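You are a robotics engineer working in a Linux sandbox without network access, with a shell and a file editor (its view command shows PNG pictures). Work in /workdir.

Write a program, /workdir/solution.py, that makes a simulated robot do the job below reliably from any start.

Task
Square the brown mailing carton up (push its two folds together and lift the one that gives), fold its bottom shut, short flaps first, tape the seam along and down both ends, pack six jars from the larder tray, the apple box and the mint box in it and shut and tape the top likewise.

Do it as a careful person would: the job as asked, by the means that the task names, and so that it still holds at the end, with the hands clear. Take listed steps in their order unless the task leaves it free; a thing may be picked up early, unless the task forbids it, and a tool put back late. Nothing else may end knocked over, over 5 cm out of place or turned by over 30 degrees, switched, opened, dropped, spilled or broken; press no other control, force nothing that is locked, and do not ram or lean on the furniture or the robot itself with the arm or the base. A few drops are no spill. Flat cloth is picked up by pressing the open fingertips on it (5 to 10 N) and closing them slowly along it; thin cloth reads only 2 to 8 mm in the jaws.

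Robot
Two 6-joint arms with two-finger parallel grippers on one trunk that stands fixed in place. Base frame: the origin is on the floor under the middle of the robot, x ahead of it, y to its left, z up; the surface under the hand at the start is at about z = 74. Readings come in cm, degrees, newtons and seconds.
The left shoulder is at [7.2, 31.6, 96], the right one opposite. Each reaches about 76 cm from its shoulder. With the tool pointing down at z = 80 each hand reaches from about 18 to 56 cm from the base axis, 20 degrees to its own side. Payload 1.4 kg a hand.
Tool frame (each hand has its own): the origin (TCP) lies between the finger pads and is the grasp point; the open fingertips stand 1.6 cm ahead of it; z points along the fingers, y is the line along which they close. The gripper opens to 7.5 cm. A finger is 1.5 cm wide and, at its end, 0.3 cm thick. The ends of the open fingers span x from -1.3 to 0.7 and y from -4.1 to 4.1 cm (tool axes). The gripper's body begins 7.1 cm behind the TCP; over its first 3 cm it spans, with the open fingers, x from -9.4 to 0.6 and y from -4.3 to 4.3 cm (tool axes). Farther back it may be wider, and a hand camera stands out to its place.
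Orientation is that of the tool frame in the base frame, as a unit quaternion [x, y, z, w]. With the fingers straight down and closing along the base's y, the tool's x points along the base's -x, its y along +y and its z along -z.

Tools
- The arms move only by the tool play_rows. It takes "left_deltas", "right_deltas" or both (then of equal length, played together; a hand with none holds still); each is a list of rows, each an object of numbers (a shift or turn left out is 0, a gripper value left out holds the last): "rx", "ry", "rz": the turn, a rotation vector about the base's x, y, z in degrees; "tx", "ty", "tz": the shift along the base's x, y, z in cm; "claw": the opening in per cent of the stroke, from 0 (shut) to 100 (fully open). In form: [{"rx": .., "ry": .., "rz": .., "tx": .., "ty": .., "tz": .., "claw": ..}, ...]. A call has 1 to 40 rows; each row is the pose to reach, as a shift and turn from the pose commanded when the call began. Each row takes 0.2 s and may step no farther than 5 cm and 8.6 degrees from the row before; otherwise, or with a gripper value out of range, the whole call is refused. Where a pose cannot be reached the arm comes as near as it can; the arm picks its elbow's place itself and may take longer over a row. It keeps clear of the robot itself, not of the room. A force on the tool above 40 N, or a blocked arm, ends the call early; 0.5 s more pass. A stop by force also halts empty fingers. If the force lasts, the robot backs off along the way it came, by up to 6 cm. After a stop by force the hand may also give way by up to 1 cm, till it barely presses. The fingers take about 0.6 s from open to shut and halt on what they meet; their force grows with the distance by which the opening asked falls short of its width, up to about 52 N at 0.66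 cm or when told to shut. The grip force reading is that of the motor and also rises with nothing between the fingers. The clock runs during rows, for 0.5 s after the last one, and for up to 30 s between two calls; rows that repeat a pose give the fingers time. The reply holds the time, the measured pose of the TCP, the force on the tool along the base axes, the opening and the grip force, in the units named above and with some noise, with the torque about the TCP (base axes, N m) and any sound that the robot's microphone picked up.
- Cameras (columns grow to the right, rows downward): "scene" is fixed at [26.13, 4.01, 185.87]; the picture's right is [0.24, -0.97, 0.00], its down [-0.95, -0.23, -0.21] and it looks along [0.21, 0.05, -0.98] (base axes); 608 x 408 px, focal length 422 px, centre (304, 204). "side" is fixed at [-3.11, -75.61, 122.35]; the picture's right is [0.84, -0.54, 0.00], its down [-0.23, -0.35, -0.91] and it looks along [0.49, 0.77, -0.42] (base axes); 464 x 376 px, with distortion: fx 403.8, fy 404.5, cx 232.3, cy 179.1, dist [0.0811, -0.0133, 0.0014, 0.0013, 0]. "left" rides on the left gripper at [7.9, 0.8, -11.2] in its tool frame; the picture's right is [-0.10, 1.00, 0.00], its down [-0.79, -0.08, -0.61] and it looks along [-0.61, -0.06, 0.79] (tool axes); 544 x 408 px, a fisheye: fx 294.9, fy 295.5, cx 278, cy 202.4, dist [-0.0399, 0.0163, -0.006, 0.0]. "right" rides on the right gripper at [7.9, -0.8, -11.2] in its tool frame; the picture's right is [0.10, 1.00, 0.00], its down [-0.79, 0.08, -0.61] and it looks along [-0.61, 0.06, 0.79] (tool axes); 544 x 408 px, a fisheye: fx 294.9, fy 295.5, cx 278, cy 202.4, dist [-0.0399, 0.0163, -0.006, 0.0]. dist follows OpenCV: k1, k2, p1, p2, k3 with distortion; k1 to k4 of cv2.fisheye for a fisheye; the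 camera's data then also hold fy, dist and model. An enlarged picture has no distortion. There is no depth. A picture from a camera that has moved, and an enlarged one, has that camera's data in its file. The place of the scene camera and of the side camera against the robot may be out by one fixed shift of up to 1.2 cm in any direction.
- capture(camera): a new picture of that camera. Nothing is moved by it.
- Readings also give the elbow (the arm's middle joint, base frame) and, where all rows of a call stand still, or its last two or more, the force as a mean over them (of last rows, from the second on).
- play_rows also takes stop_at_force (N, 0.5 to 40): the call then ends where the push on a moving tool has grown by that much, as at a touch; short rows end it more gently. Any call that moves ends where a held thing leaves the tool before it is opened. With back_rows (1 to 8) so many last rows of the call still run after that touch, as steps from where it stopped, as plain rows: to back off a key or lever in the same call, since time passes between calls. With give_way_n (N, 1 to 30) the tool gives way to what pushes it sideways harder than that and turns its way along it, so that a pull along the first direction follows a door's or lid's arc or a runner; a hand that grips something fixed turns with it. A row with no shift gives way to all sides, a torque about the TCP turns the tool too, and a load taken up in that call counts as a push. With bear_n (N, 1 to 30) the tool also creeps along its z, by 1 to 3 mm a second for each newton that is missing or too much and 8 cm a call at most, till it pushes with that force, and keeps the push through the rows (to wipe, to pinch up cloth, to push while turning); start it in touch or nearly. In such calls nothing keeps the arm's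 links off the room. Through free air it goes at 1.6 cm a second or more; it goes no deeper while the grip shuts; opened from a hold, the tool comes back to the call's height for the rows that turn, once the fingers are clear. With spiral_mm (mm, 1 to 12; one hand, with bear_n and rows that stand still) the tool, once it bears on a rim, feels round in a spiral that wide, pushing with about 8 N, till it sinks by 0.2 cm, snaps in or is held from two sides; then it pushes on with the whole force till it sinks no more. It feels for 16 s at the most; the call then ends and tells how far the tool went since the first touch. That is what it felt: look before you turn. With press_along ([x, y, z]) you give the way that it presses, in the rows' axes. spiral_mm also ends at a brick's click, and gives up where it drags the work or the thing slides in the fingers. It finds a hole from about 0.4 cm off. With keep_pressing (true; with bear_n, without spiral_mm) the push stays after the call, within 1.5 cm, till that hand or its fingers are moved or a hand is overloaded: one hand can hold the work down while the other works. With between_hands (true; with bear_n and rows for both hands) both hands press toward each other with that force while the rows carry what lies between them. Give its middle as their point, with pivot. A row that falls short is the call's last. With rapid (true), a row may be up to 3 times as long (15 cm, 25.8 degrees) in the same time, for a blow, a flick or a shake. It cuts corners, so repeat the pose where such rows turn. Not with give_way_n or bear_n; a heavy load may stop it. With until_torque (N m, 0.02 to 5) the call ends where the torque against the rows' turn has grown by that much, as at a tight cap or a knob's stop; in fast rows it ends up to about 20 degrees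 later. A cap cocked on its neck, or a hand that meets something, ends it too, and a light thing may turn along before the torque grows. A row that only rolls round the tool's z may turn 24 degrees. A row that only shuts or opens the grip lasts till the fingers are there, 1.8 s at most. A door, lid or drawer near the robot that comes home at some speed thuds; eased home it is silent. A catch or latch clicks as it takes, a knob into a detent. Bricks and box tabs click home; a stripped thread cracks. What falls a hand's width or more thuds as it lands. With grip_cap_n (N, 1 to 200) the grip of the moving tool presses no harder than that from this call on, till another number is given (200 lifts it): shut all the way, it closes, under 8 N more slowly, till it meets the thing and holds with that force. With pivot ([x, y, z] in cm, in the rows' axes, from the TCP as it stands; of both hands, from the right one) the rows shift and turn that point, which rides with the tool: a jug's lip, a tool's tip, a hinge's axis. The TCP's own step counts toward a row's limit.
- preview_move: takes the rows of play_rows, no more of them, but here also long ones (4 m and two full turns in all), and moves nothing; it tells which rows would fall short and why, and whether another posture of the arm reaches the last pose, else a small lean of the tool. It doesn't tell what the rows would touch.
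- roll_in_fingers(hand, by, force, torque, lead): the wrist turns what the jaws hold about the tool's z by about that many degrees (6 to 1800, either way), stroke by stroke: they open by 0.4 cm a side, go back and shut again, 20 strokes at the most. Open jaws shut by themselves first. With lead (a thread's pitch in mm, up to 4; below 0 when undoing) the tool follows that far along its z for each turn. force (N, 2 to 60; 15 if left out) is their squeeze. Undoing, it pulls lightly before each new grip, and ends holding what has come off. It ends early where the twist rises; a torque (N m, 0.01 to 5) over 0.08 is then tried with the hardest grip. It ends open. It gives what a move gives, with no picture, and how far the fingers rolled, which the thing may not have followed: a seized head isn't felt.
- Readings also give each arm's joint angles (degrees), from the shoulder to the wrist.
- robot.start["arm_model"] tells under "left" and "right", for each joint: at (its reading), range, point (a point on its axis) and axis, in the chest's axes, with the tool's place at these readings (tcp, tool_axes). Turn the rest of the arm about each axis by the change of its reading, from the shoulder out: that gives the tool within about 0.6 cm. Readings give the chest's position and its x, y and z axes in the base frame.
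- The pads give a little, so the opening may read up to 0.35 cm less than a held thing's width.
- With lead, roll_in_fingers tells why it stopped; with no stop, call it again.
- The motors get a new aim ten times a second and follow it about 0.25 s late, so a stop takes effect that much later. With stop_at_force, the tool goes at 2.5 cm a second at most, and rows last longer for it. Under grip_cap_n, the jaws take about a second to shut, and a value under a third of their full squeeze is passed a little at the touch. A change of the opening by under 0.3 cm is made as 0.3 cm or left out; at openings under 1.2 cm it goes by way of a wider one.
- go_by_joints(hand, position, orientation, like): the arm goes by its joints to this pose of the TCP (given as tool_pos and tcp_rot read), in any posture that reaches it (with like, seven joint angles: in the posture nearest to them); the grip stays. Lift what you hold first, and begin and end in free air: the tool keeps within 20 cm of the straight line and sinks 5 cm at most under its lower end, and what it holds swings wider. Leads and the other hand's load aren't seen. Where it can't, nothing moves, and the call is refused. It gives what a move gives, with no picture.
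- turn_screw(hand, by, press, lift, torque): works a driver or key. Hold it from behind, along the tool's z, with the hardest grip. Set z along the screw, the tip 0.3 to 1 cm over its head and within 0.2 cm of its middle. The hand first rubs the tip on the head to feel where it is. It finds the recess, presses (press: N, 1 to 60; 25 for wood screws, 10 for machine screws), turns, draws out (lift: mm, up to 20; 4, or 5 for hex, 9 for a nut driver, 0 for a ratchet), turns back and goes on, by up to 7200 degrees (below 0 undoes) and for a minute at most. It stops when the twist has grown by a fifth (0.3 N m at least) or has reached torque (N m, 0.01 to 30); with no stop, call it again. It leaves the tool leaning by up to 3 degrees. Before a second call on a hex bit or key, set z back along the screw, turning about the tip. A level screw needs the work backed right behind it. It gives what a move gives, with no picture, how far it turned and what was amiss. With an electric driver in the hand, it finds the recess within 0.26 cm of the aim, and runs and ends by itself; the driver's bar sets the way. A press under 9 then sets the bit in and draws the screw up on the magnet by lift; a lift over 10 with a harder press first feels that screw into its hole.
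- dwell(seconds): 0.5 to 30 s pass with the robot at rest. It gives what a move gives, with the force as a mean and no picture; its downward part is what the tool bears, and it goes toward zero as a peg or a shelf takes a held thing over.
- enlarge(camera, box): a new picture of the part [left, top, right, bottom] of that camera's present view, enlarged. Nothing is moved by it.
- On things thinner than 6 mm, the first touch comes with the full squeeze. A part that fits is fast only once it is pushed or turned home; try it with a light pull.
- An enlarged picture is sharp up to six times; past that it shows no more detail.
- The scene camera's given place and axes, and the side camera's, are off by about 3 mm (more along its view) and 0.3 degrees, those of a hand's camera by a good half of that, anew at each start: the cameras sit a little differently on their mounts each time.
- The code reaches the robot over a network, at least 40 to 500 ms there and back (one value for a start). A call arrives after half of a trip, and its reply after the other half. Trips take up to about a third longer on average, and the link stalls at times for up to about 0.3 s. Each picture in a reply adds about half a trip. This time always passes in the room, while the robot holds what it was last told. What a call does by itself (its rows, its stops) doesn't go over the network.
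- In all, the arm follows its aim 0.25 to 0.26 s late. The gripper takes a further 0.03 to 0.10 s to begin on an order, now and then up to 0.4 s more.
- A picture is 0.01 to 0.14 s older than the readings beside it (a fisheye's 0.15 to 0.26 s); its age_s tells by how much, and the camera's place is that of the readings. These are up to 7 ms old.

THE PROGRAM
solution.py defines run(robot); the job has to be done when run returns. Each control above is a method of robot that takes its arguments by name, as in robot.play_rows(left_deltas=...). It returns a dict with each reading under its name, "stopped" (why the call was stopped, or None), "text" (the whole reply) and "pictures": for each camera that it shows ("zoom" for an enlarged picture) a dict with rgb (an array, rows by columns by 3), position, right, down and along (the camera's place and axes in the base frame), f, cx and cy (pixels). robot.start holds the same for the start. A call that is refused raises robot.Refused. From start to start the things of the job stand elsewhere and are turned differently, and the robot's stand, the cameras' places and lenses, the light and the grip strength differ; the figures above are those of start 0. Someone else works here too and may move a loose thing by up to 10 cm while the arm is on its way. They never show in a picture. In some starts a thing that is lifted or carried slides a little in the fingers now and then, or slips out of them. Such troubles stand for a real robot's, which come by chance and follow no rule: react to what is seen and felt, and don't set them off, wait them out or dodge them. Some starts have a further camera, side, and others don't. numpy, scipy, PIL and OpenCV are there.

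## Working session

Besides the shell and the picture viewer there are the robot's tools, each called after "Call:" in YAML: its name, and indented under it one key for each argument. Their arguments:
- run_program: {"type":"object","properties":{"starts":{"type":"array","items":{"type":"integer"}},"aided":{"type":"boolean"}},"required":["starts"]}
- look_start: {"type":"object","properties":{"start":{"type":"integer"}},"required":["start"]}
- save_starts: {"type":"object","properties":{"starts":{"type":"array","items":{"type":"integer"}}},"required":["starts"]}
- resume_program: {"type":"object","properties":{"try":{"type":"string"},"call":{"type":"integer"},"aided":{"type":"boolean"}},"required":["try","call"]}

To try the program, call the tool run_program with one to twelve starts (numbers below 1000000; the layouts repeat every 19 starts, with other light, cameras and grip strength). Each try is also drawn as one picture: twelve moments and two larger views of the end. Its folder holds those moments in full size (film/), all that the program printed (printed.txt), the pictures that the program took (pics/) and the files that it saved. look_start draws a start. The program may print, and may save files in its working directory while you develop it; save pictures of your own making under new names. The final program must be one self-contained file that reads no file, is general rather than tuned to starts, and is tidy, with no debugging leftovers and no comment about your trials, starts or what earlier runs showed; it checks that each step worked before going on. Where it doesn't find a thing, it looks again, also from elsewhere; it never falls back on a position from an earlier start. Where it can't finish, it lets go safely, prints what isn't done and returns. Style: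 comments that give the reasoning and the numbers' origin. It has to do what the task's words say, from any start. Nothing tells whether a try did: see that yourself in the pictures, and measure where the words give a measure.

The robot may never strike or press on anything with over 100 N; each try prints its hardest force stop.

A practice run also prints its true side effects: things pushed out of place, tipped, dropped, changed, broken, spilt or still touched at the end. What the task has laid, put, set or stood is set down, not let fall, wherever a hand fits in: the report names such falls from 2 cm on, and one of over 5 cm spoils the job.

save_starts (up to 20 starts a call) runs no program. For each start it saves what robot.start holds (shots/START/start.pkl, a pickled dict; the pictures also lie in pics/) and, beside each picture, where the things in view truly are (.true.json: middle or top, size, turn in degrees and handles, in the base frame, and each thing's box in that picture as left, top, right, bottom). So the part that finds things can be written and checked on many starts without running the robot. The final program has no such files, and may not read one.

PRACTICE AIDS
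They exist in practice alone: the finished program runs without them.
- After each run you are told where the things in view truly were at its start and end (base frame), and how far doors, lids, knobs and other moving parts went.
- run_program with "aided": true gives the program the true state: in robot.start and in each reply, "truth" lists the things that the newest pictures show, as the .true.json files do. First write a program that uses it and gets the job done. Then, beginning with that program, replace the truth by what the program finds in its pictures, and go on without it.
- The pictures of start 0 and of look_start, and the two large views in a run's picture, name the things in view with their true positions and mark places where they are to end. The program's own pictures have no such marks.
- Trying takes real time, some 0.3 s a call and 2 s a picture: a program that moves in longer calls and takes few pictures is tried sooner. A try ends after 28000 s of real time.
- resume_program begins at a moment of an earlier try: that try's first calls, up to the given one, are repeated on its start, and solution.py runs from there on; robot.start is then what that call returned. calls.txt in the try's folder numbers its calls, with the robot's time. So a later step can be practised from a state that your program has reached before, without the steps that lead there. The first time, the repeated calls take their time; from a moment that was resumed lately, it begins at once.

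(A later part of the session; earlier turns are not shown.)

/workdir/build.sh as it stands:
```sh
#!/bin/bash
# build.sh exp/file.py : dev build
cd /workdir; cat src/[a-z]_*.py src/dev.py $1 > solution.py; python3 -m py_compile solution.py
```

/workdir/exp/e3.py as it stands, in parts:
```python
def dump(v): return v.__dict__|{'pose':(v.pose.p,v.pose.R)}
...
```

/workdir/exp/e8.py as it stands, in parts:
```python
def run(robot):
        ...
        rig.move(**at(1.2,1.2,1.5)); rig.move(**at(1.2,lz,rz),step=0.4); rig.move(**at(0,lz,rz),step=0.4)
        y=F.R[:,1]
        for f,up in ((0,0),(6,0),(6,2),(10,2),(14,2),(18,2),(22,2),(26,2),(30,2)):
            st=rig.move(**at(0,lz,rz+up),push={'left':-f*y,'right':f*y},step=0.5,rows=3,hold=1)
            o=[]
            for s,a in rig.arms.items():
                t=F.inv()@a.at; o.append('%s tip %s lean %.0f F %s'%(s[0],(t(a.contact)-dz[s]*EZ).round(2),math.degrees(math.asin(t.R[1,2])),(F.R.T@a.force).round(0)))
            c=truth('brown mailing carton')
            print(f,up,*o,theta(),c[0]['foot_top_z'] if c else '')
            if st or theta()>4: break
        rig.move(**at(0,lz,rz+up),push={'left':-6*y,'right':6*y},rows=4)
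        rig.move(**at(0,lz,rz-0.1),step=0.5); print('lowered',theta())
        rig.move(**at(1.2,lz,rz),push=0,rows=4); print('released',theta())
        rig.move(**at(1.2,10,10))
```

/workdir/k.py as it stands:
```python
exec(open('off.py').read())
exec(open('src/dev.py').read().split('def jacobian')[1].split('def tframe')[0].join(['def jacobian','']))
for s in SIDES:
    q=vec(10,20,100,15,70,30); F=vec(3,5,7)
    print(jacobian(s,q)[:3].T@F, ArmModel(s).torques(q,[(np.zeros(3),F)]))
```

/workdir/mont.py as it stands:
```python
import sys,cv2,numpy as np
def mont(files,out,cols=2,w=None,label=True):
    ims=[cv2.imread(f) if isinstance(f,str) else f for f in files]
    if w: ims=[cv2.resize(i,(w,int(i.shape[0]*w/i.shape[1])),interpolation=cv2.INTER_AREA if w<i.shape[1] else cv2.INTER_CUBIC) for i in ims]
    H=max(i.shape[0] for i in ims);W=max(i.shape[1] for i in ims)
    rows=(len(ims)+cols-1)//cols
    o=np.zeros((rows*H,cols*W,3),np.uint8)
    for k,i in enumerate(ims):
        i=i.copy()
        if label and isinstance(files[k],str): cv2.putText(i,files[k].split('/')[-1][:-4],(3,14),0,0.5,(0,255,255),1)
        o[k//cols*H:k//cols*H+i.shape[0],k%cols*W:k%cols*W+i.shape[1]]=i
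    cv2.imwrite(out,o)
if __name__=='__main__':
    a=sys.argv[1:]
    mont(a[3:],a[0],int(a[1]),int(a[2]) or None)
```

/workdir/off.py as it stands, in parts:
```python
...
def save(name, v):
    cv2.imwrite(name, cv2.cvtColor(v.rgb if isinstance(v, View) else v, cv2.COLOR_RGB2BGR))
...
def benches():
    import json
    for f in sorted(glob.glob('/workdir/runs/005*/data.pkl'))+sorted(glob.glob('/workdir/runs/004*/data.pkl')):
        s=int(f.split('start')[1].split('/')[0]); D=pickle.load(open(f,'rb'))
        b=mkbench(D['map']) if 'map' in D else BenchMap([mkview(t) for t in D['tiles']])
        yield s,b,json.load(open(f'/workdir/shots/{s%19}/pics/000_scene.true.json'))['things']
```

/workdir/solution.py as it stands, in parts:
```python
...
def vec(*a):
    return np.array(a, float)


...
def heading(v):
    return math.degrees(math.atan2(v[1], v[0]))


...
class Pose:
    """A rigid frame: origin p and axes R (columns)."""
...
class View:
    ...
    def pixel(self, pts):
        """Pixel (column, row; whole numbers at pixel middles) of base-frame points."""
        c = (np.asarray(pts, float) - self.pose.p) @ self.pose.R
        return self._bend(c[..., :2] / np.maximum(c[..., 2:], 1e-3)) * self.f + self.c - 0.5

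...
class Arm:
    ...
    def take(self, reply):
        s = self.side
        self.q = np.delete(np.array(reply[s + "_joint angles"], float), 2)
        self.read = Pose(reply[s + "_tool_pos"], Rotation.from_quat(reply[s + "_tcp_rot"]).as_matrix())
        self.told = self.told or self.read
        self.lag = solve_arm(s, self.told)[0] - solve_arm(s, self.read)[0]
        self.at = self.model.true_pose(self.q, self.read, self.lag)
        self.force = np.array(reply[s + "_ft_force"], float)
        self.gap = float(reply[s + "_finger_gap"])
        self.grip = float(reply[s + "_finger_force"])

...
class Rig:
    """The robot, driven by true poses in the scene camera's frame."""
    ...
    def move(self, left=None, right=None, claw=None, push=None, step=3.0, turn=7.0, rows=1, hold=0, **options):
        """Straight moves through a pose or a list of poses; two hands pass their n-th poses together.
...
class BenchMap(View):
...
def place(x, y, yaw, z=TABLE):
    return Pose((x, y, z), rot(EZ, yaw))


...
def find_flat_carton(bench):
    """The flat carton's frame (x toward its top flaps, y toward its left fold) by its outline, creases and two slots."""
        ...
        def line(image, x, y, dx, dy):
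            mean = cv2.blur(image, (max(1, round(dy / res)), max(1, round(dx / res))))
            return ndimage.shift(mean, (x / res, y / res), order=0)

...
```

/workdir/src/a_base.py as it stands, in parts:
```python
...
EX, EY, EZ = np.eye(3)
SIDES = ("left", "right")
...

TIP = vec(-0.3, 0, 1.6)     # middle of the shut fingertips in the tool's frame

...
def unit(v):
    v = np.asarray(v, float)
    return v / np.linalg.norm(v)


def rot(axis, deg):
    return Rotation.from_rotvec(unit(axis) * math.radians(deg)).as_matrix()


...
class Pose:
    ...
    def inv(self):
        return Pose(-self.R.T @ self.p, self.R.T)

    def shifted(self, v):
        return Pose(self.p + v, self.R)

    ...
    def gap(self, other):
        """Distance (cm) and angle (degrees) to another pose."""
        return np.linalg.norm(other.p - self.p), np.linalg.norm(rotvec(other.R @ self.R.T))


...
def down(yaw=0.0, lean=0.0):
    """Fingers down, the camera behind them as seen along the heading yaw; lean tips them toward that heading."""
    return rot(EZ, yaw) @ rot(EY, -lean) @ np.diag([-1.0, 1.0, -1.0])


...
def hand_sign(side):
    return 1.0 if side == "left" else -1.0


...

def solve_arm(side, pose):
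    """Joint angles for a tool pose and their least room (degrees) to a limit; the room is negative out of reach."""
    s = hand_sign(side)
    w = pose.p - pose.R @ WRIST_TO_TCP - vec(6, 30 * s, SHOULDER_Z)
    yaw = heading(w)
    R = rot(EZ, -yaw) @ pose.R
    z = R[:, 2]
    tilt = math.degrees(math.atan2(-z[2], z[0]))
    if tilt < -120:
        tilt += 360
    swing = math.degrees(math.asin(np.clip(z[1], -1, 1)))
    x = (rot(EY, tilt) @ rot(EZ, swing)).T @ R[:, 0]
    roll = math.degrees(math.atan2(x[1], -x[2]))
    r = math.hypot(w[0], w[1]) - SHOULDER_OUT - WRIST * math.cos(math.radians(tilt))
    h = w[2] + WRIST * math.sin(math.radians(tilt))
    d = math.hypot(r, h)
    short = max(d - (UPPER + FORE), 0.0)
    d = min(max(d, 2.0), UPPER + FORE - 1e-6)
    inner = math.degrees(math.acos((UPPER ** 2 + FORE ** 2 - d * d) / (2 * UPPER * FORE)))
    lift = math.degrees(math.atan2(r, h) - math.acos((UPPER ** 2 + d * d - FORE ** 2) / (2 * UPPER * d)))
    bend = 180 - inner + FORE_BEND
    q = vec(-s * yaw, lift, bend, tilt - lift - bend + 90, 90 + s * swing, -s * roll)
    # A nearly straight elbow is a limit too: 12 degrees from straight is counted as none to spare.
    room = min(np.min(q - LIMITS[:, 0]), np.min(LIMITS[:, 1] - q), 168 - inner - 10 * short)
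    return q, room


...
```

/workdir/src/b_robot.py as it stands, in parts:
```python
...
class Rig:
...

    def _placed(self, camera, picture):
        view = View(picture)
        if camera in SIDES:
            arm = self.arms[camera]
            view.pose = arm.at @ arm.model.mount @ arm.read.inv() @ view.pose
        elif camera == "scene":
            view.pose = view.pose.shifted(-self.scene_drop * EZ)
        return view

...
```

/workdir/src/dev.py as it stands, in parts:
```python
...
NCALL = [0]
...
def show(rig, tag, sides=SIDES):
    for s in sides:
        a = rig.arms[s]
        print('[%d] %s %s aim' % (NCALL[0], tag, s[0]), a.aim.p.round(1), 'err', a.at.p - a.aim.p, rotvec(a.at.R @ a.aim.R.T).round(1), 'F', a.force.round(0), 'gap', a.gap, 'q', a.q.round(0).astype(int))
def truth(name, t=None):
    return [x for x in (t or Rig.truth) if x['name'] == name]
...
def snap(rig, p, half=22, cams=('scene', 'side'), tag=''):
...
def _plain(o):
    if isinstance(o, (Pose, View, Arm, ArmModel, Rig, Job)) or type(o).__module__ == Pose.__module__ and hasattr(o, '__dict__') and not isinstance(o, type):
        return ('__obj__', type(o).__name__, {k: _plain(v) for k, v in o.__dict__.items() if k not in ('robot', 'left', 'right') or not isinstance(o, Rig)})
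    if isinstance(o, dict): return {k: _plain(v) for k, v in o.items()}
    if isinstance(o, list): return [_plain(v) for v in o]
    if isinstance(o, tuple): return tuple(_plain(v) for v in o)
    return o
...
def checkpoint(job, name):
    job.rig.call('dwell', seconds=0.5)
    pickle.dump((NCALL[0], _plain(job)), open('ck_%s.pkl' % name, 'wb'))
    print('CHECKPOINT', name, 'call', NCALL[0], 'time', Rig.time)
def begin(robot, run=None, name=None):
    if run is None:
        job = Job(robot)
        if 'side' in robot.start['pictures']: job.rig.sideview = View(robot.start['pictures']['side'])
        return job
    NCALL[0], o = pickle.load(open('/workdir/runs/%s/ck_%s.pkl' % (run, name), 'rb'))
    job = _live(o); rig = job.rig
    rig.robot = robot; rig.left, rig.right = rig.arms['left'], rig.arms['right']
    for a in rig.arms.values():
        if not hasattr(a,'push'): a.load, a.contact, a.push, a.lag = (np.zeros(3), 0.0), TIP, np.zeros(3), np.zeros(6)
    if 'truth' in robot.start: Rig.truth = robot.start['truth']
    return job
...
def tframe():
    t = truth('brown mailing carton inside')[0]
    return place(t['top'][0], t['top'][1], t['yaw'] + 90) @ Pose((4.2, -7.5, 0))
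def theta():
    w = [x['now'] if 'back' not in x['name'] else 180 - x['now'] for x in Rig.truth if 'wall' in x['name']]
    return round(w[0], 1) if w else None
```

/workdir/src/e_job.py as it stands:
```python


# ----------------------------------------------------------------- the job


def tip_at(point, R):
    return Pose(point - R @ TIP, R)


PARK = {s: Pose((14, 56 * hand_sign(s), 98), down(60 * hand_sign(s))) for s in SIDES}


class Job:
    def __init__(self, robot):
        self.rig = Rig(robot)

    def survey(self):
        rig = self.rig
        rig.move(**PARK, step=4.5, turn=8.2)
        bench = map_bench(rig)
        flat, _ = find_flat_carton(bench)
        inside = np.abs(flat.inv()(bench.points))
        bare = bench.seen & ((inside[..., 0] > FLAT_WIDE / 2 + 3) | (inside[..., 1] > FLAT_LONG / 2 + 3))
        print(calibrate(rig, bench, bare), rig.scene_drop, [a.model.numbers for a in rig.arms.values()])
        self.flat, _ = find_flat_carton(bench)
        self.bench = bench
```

```bash
cd /workdir && sed -i 's/^TIP = vec(-0.3, 0, 1.6)    /TIP = np.array([-0.3, 0, 1.6])/' src/a_base.py && cat > dry.py <<'EOF'
"""dry run of solution.py on a kinematic mock (resume experiments only): crashes and LIMIT warnings."""
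import runpy, pickle, os, sys, json, numpy as np, re, glob
from scipy.spatial.transform import Rotation
os.makedirs('/tmp/dry', exist_ok=True)
G = runpy.run_path('/workdir/solution.py'); G = G['run'].__globals__
S = pickle.load(open('/workdir/shots/2/start.pkl', 'rb'))
T = json.load(open('/workdir/shots/2/pics/000_scene.true.json'))['things']
class Mock:
    class Refused(Exception): pass
    start = dict(S, truth=T)
    def __init__(s): s.t = 0; s.told = None
    def reply(s):
        r = dict(stopped=None, text='', time=s.t, truth=G['Rig'].truth or T, pictures={})
        for k, a in s.rig.arms.items():
            p = s.told[k]; q = G['solve_arm'](k, p)[0]
            r.update({k+'_joint angles': np.insert(q, 2, 0), k+'_tool_pos': p.p, k+'_tcp_rot': Rotation.from_matrix(p.R).as_quat(), k+'_ft_force': [0,0,0], k+'_moment': [0,0,0], k+'_finger_gap': s.claw[k]*.075, k+'_finger_force': 0})
        return r
    def play_rows(s, **a):
        for k in ('left', 'right'):
            rows = a.get(k+'_deltas')
            if not rows: continue
            p0 = last = s.told[k]; assert len(rows) <= 40
            for r in rows:
                p = G['Pose'](p0.p + [r['tx'], r['ty'], r['tz']], G['from_rotvec']([r['rx'], r['ry'], r['rz']]) @ p0.R)
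                d, an = last.gap(p); assert d <= 5 and an <= 8.6, (d, an); last = p
            s.told[k] = last; s.claw[k] = r['claw']; n = len(rows)
        s.t += 0.2*n + 0.7
        return s.reply()
    def dwell(s, seconds): s.t += seconds; return s.reply()
    def capture(s, camera): return dict(pictures={camera: S['pictures'][camera]}, stopped=None)
    def enlarge(s, camera, box): return dict(pictures={'zoom': S['pictures'][camera]}, stopped=None)
m = Mock(); b = G['begin']
def begin(*a):
    j = b(*a); m.rig = j.rig; m.told = {k: x.told for k, x in j.rig.arms.items()}; m.claw = {k: x.claw for k, x in j.rig.arms.items()}
    return j
G['begin'] = begin
os.chdir('/tmp/dry')
import io, contextlib
buf = io.StringIO()
try:
    with contextlib.redirect_stdout(buf): G['run'](m)
finally:
    L = [l for l in buf.getvalue().split('\n') if 'LIMIT' in l or len(sys.argv) > 1]
    print('\n'.join(L[:25 if len(sys.argv) == 1 else 200])); print('dry time %.0f' % m.t)
EOF
python3 - <<'EOF'
s=open('/workdir/src/dev.py').read()
s=s.replace("pickle.dump((NCALL[0], _plain(job))","job.truth_ = Rig.truth\n    pickle.dump((NCALL[0], _plain(job))")
s=s.replace("    if 'truth' in robot.start: Rig.truth = robot.start['truth']","    Rig.truth = getattr(job, 'truth_', None) or robot.start.get('truth', [])")
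open('/workdir/src/dev.py','w').write(s)
EOF
python3 k.py; ./build.sh exp/e8.py; python3 dry.py
```

```text
[-2.79 -3.26 -3.14 -1.3   0.54 -0.01] (array([0.  , 8.87, 6.04, 1.05, 0.15, 0.  ]), array([-2.79, -3.26, -3.14, -1.3 ,  0.54, -0.01]))
[ 1.83 -3.27 -3.58 -1.62 -0.83  0.36] (array([0.  , 8.87, 6.04, 1.05, 0.15, 0.  ]), array([ 1.83, -3.27, -3.58, -1.62, -0.83,  0.36]))

dry time 115
```

Call:
resume_program:
  try: "006_start2"
  call: 34
  aided: true

```text
start 2: the program ran to its end; ended at 185 s after 72 calls; force stops 1, the hardest at 40 N; side effects: pc tray was pushed out of place; picture: runs/012_start2/film.png
truly, at the start (base frame, cm): brown mailing carton middle [42.4, 0.3, 74.2], turned -110.0 degrees; jar middle [57.4, 30.7, 77.7], turned -90.0 degrees; brown mailing carton inside top [38.4, 1.7, 81.8], turned -110.0 degrees; jar middle [57.4, 22.3, 77.7], turned -81.0 degrees; jar middle [49.5, 30.7, 77.7], turned -81.0 degrees; jar middle [49.5, 22.3, 77.7], turned -99.0 degrees; jar middle [41.6, 30.7, 77.7], turned -99.0 degrees; jar middle [41.6, 22.3, 77.7], turned -90.0 degrees; apple box middle [43.8, -51.8, 77.6], turned -102.0 degrees; mint box middle [56.1, -49.3, 77.6], turned -58.0 degrees; brown mailing carton back bottom flap middle [29.1, -10.8, 75.1], turned to 0.0 degrees (shut 90.0, open 0.0); brown mailing carton back wall middle [37.1, -13.8, 75.1], turned to 178.0 degrees (shut 90.0, open 0.0); brown mailing carton right bottom flap middle [28.2, -14.2, 74.4], turned to -0.0 degrees (shut 90.0, open 0.0); brown mailing carton right wall middle [35.9, -17.1, 74.4], turned to 2.0 degrees (shut 90.0, open 0.0); brown mailing carton back top flap middle [45.2, -16.8, 75.1], turned to 0.0 degrees (shut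 90.0, open 0.0); brown mailing carton right top flap middle [43.6, -19.9, 74.4], turned to -0.0 degrees (shut 90.0, open 0.0)
truly, at the end (base frame, cm): brown mailing carton middle [47.4, 13.9, 74.2], turned -98.0 degrees; jar middle [60.0, 36.2, 77.7], turned -98.0 degrees; brown mailing carton inside top [43.3, 14.4, 81.8], turned -98.0 degrees; jar middle [58.8, 27.9, 77.7], turned -89.0 degrees; jar middle [52.1, 37.2, 77.7], turned -88.0 degrees; jar middle [51.3, 30.0, 77.7], turned -107.0 degrees; jar middle [44.1, 37.9, 77.7], turned -107.0 degrees; jar middle [43.1, 29.6, 77.7], turned -97.0 degrees; apple box middle [43.8, -51.8, 77.6], turned -102.0 degrees; mint box middle [56.1, -49.3, 77.6], turned -58.0 degrees; brown mailing carton left wall middle [47.9, 17.3, 74.8], turned to 2.0 degrees (shut 90.0, open 0.0); brown mailing carton left bottom flap middle [39.7, 18.5, 74.8], turned to 0.3 degrees (shut 90.0, open 0.0); brown mailing carton left top flap middle [56.1, 16.2, 74.8], turned to -0.0 degrees (shut 90.0, open 0.0); brown mailing carton front bottom flap middle [38.9, 15.0, 74.2], turned to 0.0 degrees (shut 90.0, open 0.0); brown mailing carton front top flap middle [56.0, 12.7, 74.2], turned to 0.4 degrees (shut 90.0, open 0.0); larder tray middle [51.7, 33.5, 74.7], turned -98.0 degrees
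truly, parts that move: brown mailing carton back bottom flap turns from 90 (shut) to 0 (open) degrees: 0 at the start, 0 to 0 on the way, 0 at the end; brown mailing carton back wall turns from 90 (shut) to 0 (open) degrees: 178 at the start, 170.2 to 178 on the way, 178 at the end; brown mailing carton right bottom flap turns from 90 (shut) to 0 (open) degrees: -0 at the start, -0 to -0 on the way, -0 at the end; brown mailing carton right wall turns from 90 (shut) to 0 (open) degrees: 2 at the start, 2 to 9.8 on the way, 2 at the end; brown mailing carton back top flap turns from 90 (shut) to 0 (open) degrees: 0 at the start, 0 to 0 on the way, -0 at the end; brown mailing carton right top flap turns from 90 (shut) to 0 (open) degrees: -0 at the start, -0 to -0 on the way, 0 at the end; brown mailing carton left wall turns from 90 (shut) to 0 (open) degrees: 2 at the start, 2 to 9.8 on the way, 2 at the end; brown mailing carton left bottom flap turns from 90 (shut) to 0 (open) degrees: 0 at the start, 0 to 0.3 on the way, 0.3 at the end
40 N (the readings
left table 2.11 [-1.9  0.3 10.1]
right table 0.17 [-3.5 -3.6 20.4]
0 0 l tip [-0.15 18.52 -0.38] lean -6 F [-1. -1.  0.] r tip [ -0.2  -18.47   0.46] lean 6 F [-1. -2.  1.] 2.0 [74.0, 74.3]
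6 0 l tip [-0.15 16.24  0.32] lean -12 F [-3. -1.  1.] r tip [  0.4  -16.31   1.35] lean 12 F [-0. -1.  1.] 2.0 [74.0, 74.3]
6 2 l tip [-0.15 16.24  0.31] lean -12 F [-1. -0.  1.] r tip [  0.47 -16.29   3.28] lean 12 F [ 1. -0. -2.] 2.0 [74.0, 74.3]
10 2 l tip [-0.59 14.62  0.85] lean -17 F [-2. -0. -1.] r tip [  0.71 -14.7    4.27] lean 17 F [ 1.  0. -1.] 2.0 [74.0, 74.3]
14 2 l tip [-0.72 13.21  1.68] lean -20 F [-1. -0. -0.] r tip [  1.14 -13.2    5.32] lean 21 F [ 0.  1. -0.] 2.0 [74.0, 74.3]
18 2 l tip [-0.99 11.76  2.4 ] lean -25 F [ 0.  0. -0.] r tip [  1.31 -11.86   6.38] lean 26 F [ 2. -0. -0.] 2.0 [74.0, 74.3]
22 2 l tip [-1.22 10.48  3.29] lean -29 F [ 1.  1. -0.] r tip [  1.59 -10.42   7.7 ] lean 31 F [ 0.  1. -1.] 2.0 [74.0, 74.3]
26 2 l tip [-1.32  9.13  4.41] lean -34 F [ 0. -1. -1.] r tip [ 1.76 -9.26  8.93] lean 35 F [-0. -1.  1.] 2.0 [74.0, 74.3]
30 2 l tip [-1.42  8.    5.45] lean -38 F [-1.  1.  0.] r tip [ 1.76 -8.12 10.28] lean 39 F [ 0. -0.  0.] 2.0 [74.0, 74.3]
lowered 2.0
released 2.0
trial x -4 0.1 x -4 0.3 [43.5  -2.52 74.  ] -13.999999999999998
left table 0.24 [-0.8  4.5 29.2]
right table -0.35 [-6.6 -4.8 29.9]
0 0 l tip [ 0.14 19.51  0.52] lean 6 F [-0.  5. 21.] r tip [ -0.27 -19.49   0.3 ] lean -7 F [-2. -7. 18.] 2.0 [74.0, 74.3]
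6 0 l tip [ 0.08 18.02  0.58] lean 2 F [-2.  7. 18.] r tip [ -0.31 -19.5    0.28] lean -6 F [ -2. -13.  15.] 2.0 [74.0, 74.4]
6 2 l tip [ 0.05 18.02  0.59] lean 2 F [-1.  7. 18.] r tip [  0.83 -19.1    1.82] lean -6 F [  4. -10.  -1.] 2.0 [74.0, 75.1]
10 2 l tip [-0.06 15.2   0.5 ] lean -5 F [-1.  3.  5.] r tip [  0.52 -16.62   2.4 ] lean 1 F [ 1. -6. -0.] 2.0 [74.0, 75.5]
14 2 l tip [ 0.11 13.39  0.96] lean -9 F [1. 3. 4.] r tip [  0.37 -15.32   2.8 ] lean 4 F [-1. -8. -1.] 2.0 [74.0, 75.8]
18 2 l tip [ 0.07 11.63  1.67] lean -14 F [2. 3. 4.] r tip [  0.76 -13.31   3.67] lean 10 F [ 1. -7. -0.] 2.0 [74.0, 76.3]
22 2 l tip [-0.01  9.97  2.56] lean -19 F [0. 2. 2.] r tip [  1.21 -11.45   4.69] lean 15 F [-1. -6.  0.] 2.0 [74.0, 76.9]
26 2 l tip [-0.13  8.47  3.53] lean -24 F [-0.  3.  3.] r tip [ 1.36 -9.74  5.64] lean 21 F [ 1. -6. -1.] 2.0 [74.0, 77.4]
30 2 l tip [-0.32  7.15  4.6 ] lean -29 F [2. 3. 3.] r tip [ 1.63 -8.25  6.78] lean 25 F [-2. -8. -1.] 2.0 [74.0, 78.1]
lowered 2.0
released 2.0
```

```bash
cd /workdir && cat $(ls -d runs/* | tail -1)/printed.txt | grep -v LIMIT | head -45
```

```text
trial i 14 0.25 i 14 0.75 [40.42 -6.51 74.  ] -19.999999999999996
left table -0.35 [ 0.3 -1.1  7.8]
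right table 0.05 [-0.1 -1.6 28.6]
0 0 l tip [-0.02 18.54  0.26] lean -14 F [-2. -0. -0.] r tip [ -0.02 -18.51   0.83] lean 14 F [-1.  0.  0.] 2.0 [74.0, 74.3]
6 0 l tip [ 0.1  18.33  0.3 ] lean -15 F [ 0.  7. -0.] r tip [  0.08 -18.36   0.72] lean 14 F [ 0. -7. -0.] 2.0 [74.0, 74.4]
6 2 l tip [ 0.08 18.32  0.29] lean -15 F [ 1.  7. -1.] r tip [  0.15 -18.27   2.72] lean 15 F [ 1. -6. -0.] 2.0 [74.1, 75.5]
10 2 l tip [ 0.06 18.35  0.22] lean -15 F [ 2. 12.  0.] r tip [  0.37 -18.16   2.78] lean 15 F [ -1. -13.   1.] 2.0 [74.0, 75.6]
14 2 l tip [ 0.1  18.29  0.2 ] lean -15 F [ 2. 16. -1.] r tip [  0.41 -18.18   2.76] lean 15 F [  1. -15.   1.] 9.8 [74.0, 74.4]
lowered 2.0
released 2.0
trial x 0 0.1 x 0 0.1 [40.62 -6.41 74.  ] -19.999999999999996
left table -0.03 [-3.  -1.4 13.7]
right table -0.22 [-8.1 -5.6 36.5]
0 0 l tip [-0.07 18.64  0.01] lean 1 F [-1.  0.  0.] r tip [ -0.08 -19.46   0.28] lean -2 F [ -2. -10.  23.] 2.0 [74.0, 74.3]
6 0 l tip [-0.04 16.23  0.76] lean -6 F [-0. -1. -1.] r tip [  0.54 -16.89   0.81] lean 5 F [-1. -1.  2.] 2.0 [74.0, 74.4]
6 2 l tip [-0.04 16.21  0.74] lean -6 F [-0.  1.  0.] r tip [  0.85 -16.12   2.84] lean 7 F [-0.  0. -1.] 2.0 [74.0, 74.3]
10 2 l tip [-0.29 14.46  1.24] lean -11 F [-1. -1.  0.] r tip [  1.25 -14.41   3.75] lean 12 F [ 0.  1. -1.] 2.0 [74.0, 74.3]
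14 2 l tip [-0.47 12.82  2.01] lean -15 F [ 0.  0. -0.] r tip [  1.66 -12.79   4.65] lean 16 F [ 2.  0. -1.] 2.0 [74.0, 74.3]
18 2 l tip [-0.45 11.25  2.83] lean -19 F [-0.  1.  0.] r tip [  1.93 -11.25   5.58] lean 21 F [ 0.  1. -2.] 2.0 [74.0, 74.3]
22 2 l tip [-0.91  9.86  3.51] lean -24 F [2. 0. 0.] r tip [ 2.21 -9.87  6.69] lean 26 F [-0. -0. -1.] 2.0 [74.0, 74.3]
26 2 l tip [-0.8   8.47  4.62] lean -28 F [-3. -1.  1.] r tip [ 2.42 -8.5   7.91] lean 30 F [ 1.  1. -0.] 2.0 [74.0, 74.3]
30 2 l tip [-1.14  7.12  5.49] lean -33 F [ 2.  0. -0.] r tip [ 2.58 -7.25  9.23] lean 35 F [ 0. -0.  1.] 2.0 [74.0, 74.3]
lowered 2.0
released 2.0
trial x 6 0.25 x 6 0.8 [41.82 -4.21 74.  ] -19.999999999999996
  [71] play_rows STOPPED: stopped in row 5 (left hand): the force on the tool passed its limit at 40 N (the readings
left table 2.11 [-1.9  0.3 10.1]
right table 0.17 [-3.5 -3.6 20.4]
0 0 l tip [-0.15 18.52 -0.38] lean -6 F [-1. -1.  0.] r tip [ -0.2  -18.47   0.46] lean 6 F [-1. -2.  1.] 2.0 [74.0, 74.3]
6 0 l tip [-0.15 16.24  0.32] lean -12 F [-3. -1.  1.] r tip [  0.4  -16.31   1.35] lean 12 F [-0. -1.  1.] 2.0 [74.0, 74.3]
6 2 l tip [-0.15 16.24  0.31] lean -12 F [-1. -0.  1.] r tip [  0.47 -16.29   3.28] lean 12 F [ 1. -0. -2.] 2.0 [74.0, 74.3]
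10 2 l tip [-0.59 14.62  0.85] lean -17 F [-2. -0. -1.] r tip [  0.71 -14.7    4.27] lean 17 F [ 1.  0. -1.] 2.0 [74.0, 74.3]
14 2 l tip [-0.72 13.21  1.68] lean -20 F [-1. -0. -0.] r tip [  1.14 -13.2    5.32] lean 21 F [ 0.  1. -0.] 2.0 [74.0, 74.3]
18 2 l tip [-0.99 11.76  2.4 ] lean -25 F [ 0.  0. -0.] r tip [  1.31 -11.86   6.38] lean 26 F [ 2. -0. -0.] 2.0 [74.0, 74.3]
22 2 l tip [-1.22 10.48  3.29] lean -29 F [ 1.  1. -0.] r tip [  1.59 -10.42   7.7 ] lean 31 F [ 0.  1. -1.] 2.0 [74.0, 74.3]
26 2 l tip [-1.32  9.13  4.41] lean -34 F [ 0. -1. -1.] r tip [ 1.76 -9.26  8.93] lean 35 F [-0. -1.  1.] 2.0 [74.0, 74.3]
30 2 l tip [-1.42  8.    5.45] lean -38 F [-1.  1.  0.] r tip [ 1.76 -8.12 10.28] lean 39 F [ 0. -0.  0.] 2.0 [74.0, 74.3]
lowered 2.0
released 2.0
trial x -4 0.1 x -4 0.3 [43.5  -2.52 74.  ] -13.999999999999998
left table 0.24 [-0.8  4.5 29.2]
right table -0.35 [-6.6 -4.8 29.9]
0 0 l tip [ 0.14 19.51  0.52] lean 6 F [-0.  5. 21.] r tip [ -0.27 -19.49   0.3 ] lean -7 F [-2. -7. 18.] 2.0 [74.0, 74.3]
6 0 l tip [ 0.08 18.02  0.58] lean 2 F [-2.  7. 18.] r tip [ -0.31 -19.5    0.28] lean -6 F [ -2. -13.  15.] 2.0 [74.0, 74.4]
6 2 l tip [ 0.05 18.02  0.59] lean 2 F [-1.  7. 18.] r tip [  0.83 -19.1    1.82] lean -6 F [  4. -10.  -1.] 2.0 [74.0, 75.1]
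```

```bash
cd /workdir
cat > k.py <<'EOF'
exec(open('off.py').read())
import json
ims=[]
for s,b,T in benches():
    F,_=find_flat_carton(b)
    im=b.rgb.copy()
    for y in (30,-30): cv2.circle(im,tuple(b.pixel(vec(6,y,74)).astype(int)),int(50/.15),(255,255,0),1)
    for x in (30,50): cv2.line(im,tuple(b.pixel(vec(x,68,74)).astype(int)),tuple(b.pixel(vec(x,-72,74)).astype(int)),(0,255,255),1)
    cv2.line(im,tuple(b.pixel(vec(12,0,74)).astype(int)),tuple(b.pixel(vec(88,0,74)).astype(int)),(0,255,255),1)
    save('/tmp/m%02d.png'%(s%19),im)
for s in range(19):
    T=json.load(open(f'shots/{s}/pics/000_scene.true.json'))['things']
    g=lambda n:[(t.get('centre') or t['top'])[:2]+[t['yaw']] for t in T if t['name']==n]
    J=np.array(g('jar')); t=[t for t in T if t['name']=='brown mailing carton inside'][0]
    F=place(t['top'][0], t['top'][1], t['yaw'] + 90) @ Pose((4.2, -7.5, 0))
    print(s,'C',F.p[:2].round(0),round(heading(F.R[:,0])),'jars',J[:,:2].mean(0).round(0) if len(J) else None,len(J),'gun',g('red tape gun'),g('apple box'),g('mint box'))
EOF
python3 k.py; python3 mont.py v.png 3 620 /tmp/m??.png
```

```text
0 C [41.  6.] 3 jars [44. 36.] 6 gun [] [[39.9, -38.1, -88.0]] [[54.3, -39.4, -67.0]]
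1 C [ 46. -18.] -23 jars [54. 22.] 6 gun [] [[48.6, -54.3, -89.0]] [[64.2, -55.4, -102.0]]
2 C [40. -7.] -20 jars [50. 26.] 6 gun [] [[43.8, -51.8, -102.0]] [[56.1, -49.3, -58.0]]
3 C [44. -6.] 12 jars [50. 26.] 6 gun [] [[48.5, -47.3, -69.0]] [[56.0, -47.6, -59.0]]
4 C [44. -8.] -20 jars [55. 22.] 6 gun [] [[48.8, -52.2, -100.0]] [[63.3, -55.7, -74.0]]
5 C [50. 12.] 0 jars [54. 42.] 6 gun [] [[47.6, -33.5, -109.0]] [[61.1, -35.3, -93.0]]
6 C [ 42. -17.] -6 jars [50. 22.] 6 gun [] [[43.9, -52.3, -83.0]] [[55.2, -54.7, -69.0]]
7 C [38. -5.] -11 jars [44. 26.] 6 gun [] [[39.7, -48.3, -72.0]] [[51.8, -48.4, -101.0]]
8 C [35. -4.] -3 jars [40. 26.] 6 gun [] [[36.4, -50.4, -95.0]] [[47.8, -47.3, -88.0]]
9 C [49.  1.] -23 jars [60. 32.] 6 gun [] [[52.4, -44.8, -84.0]] [[67.8, -44.9, -117.0]]
10 C [36. -2.] -8 jars [44. 32.] 6 gun [] [[38.1, -44.0, -94.0]] [[54.6, -44.8, -81.0]]
11 C [39. -3.] 3 jars [44. 26.] 6 gun [] [[40.7, -49.7, -75.0]] [[50.8, -50.4, -96.0]]
12 C [37. -2.] -20 jars [44. 36.] 6 gun [[48.2, -21.0, 3.0]] [[38.8, -41.8, -91.0]] [[50.1, -40.0, -107.0]]
13 C [47. -1.] 23 jars [50. 36.] 6 gun [] [[44.9, -39.4, -81.0]] [[57.8, -40.6, -71.0]]
14 C [48. 10.] 0 jars [50. 42.] 6 gun [] [[45.5, -33.0, -90.0]] [[56.5, -33.0, -90.0]]
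15 C [44. 10.] 2 jars [50. 42.] 6 gun [] [[47.4, -34.6, -64.0]] [[56.5, -35.3, -87.0]]
16 C [40.  1.] -5 jars [44. 36.] 6 gun [] [[42.1, -37.8, -76.0]] [[49.2, -38.5, -74.0]]
17 C [45. -2.] 26 jars [50. 32.] 6 gun [] [[46.9, -43.6, -105.0]] [[56.9, -42.1, -77.0]]
18 C [42. -1.] 18 jars [44. 32.] 6 gun [[46.9, -25.9, 18.0]] [[37.7, -44.4, -100.0]] [[50.7, -44.4, -99.0]]
```

View /workdir/v.png

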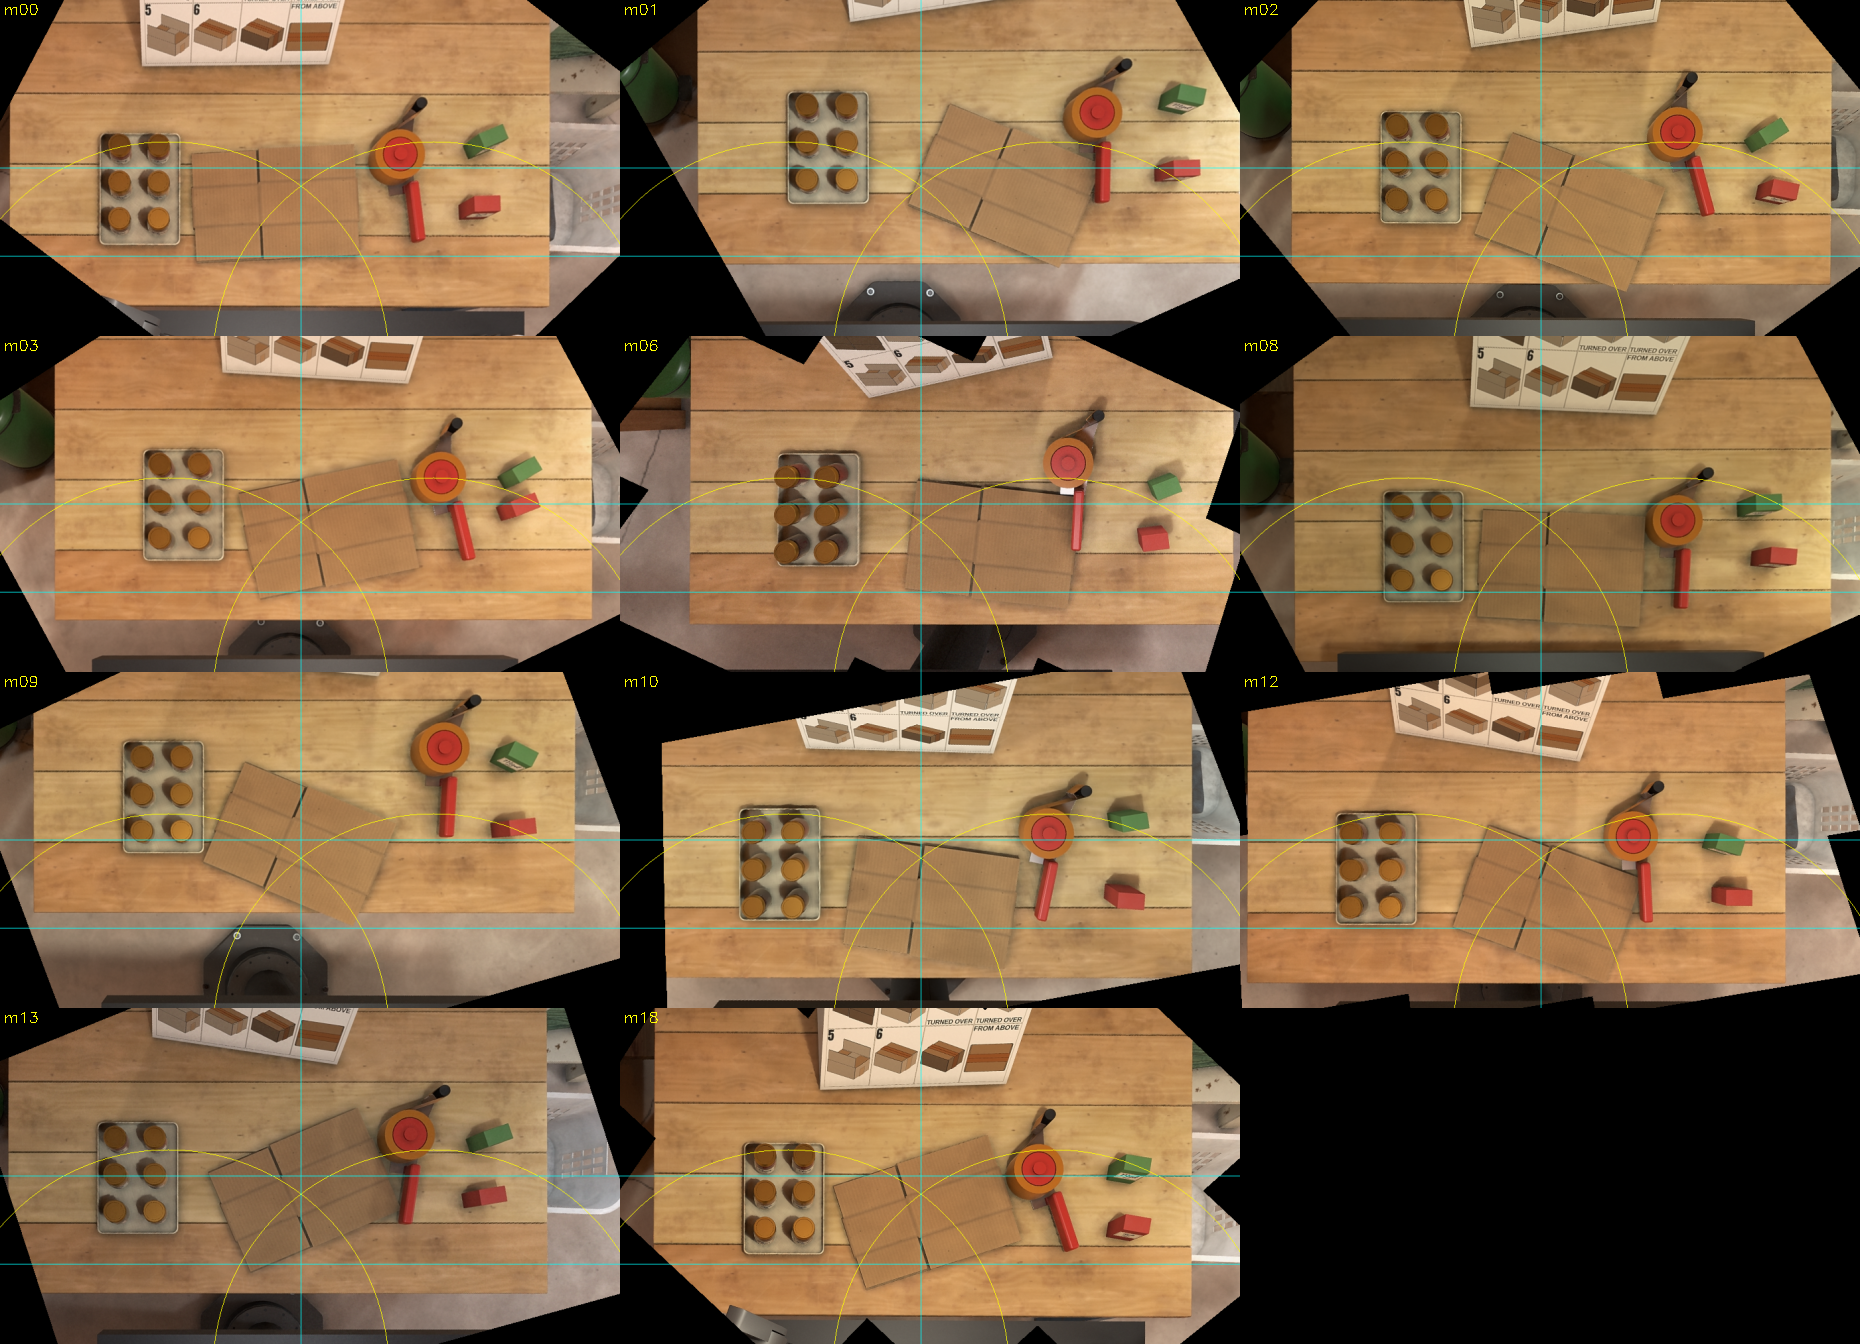

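```bash
cd /workdir && python3 - <<'EOF'
s=open('src/b_robot.py').read()
s=s.replace('''    def _placed(''','''    def feel(self, poses, way=-EZ, most=1.5):
        """Feels for a surface that the hands should meet at these poses; tells how much sooner each one met it."""
        found = {}
        for depth in np.arange(0.2, most, 0.3):
            self.move(**{s: p.shifted(depth * way) for s, p in poses.items() if s not in found}, step=0.5)
            for side, pose in poses.items():
                arm = self.arms[side]
                if side not in found and -arm.force @ way > 6:    # friction alone reads up to 4 N
                    found[side] = (pose(arm.contact) - arm.at(arm.contact)) @ way
            if len(found) == len(poses):
                break
        return found

    def _placed(''')
open('src/b_robot.py','w').write(s)
s=open('src/e_job.py').read()
s=s.replace('''def tip_at(point, R):
    return Pose(point - R @ TIP, R)''','''def tip_at(point, R, tip=TIP):
    return Pose(point - R @ tip, R)''')
open('src/e_job.py','w').write(s)
EOF
cat > exp/e9.py <<'EOF'
def run(robot):
    job=begin(robot,'006_start2','a'); rig=job.rig
    off=job.flat.p-tframe().p
    F=job.flat; G=place(33,-5,0)
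    def pads(F,dz): return {s:F@tip_at(vec(0,11*hand_sign(s),1.0+dz[s]),down(0)) for s in SIDES}
    z0={s:0 for s in SIDES}
    rig.move(**pads(F,{s:3 for s in SIDES}),claw=0); rig.move(**pads(F,{s:.8 for s in SIDES}),step=1)
    dz=rig.feel(pads(F,z0)); print(dz)
    rig.move(**pads(F,dz),push=-5*EZ,rows=2); show(rig,'press')
    rig.move(**pads(G,dz),step=1.2,turn=3); show(rig,'slid')
    rig.move(**pads(G,{s:4 for s in SIDES}),push=0)
    F=tframe().shifted(off); print(F.p,heading(F.R[:,0]))
    rig.left.contact=vec(-0.3,-0.3,1.6); rig.right.contact=vec(-0.3,-3.75,1.6)
    dz=dict(z0)
    def at(gap,zl,zr,th=2,ll=30):
        c=vec(0,-3.5-15*math.cos(math.radians(th))-gap,zr+15*math.sin(math.radians(th))-0.52+dz['right'])
        return dict(left=F@tip_at(vec(0,18.5+gap,zl+dz['left']),rot(EX,-ll)@down(0),rig.left.contact),
                    right=F@tip_at(c,rot(EX,14+th/6)@down(0),rig.right.contact))
    rig.move(**at(1.2,4,4),claw=dict(left=0,right=100)); rig.move(**at(1.2,1.2,1),step=1.5)
    d=rig.feel(at(1.2,0.3,0)); print(d); dz.update(d)
    for f in (4,10,20,4):
        rig.move(**at(1.2,0.3,0),push=-f*EZ,rows=2); print(f,[((F.inv()@a.at)(a.contact)[2].round(2),a.force[2]) for a in rig.arms.values()])
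    rig.move(**at(1.2,0.38,0.75),push=0); rig.move(**at(0,0.38,0.75),step=0.4)
    y=F.R[:,1]
    def rep(tag):
        o=[]
        for s,a in rig.arms.items():
            t=F.inv()@a.at; o.append('%s %s F %s'%(s[0],(t(a.contact)-dz[s]*EZ).round(1),(F.R.T@a.force).round(0)))
        c=truth('brown mailing carton')
        print(tag,*o,theta(),c[0]['foot_top_z'] if c else '')
    for f,th in ((6,2),(6,10),(10,10),(14,10),(18,10),(22,10),(26,10)):
        rig.move(**at(0,0.38,0.75,th),push={'left':-f*y,'right':f*y},step=0.5,rows=3,hold=1); rep(f)
        if theta()>4: break
    for th,f in ((12,7),(20,5),(30,3),(45,2),(60,2),(75,2),(90,2)):
        u=unit(F(0,18.5,0)-at(0,0,0,th)['right'](rig.right.contact))
        rig.move(**at(0,0.38,0.75,th),push={'left':-f*u,'right':f*u},step=0.8,rows=3); rep(th)
    snap(rig,F(0,5,7),cams=('side',))
    for top in (90,100,110):
        rig.move(**at(0,0.38,0.75,top,ll=35),step=0.8); rep(top)
        for th in (top-10,top-20,top-30):
            rig.move(**at(0,0.38,0.75,th),push=0,step=0.8); rep(' back %d'%th)
        snap(rig,F(0,5,7),cams=('side',))
EOF
./build.sh exp/e9.py; python3 - <<'EOF'
s=open('/workdir/dry.py').read()
s=s.replace("k+'_ft_force': [0,0,0]","k+'_ft_force': [0,0,7]")
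open('/workdir/dry.py','w').write(s)
EOF
python3 dry.py
```

```text
dry time 63
```

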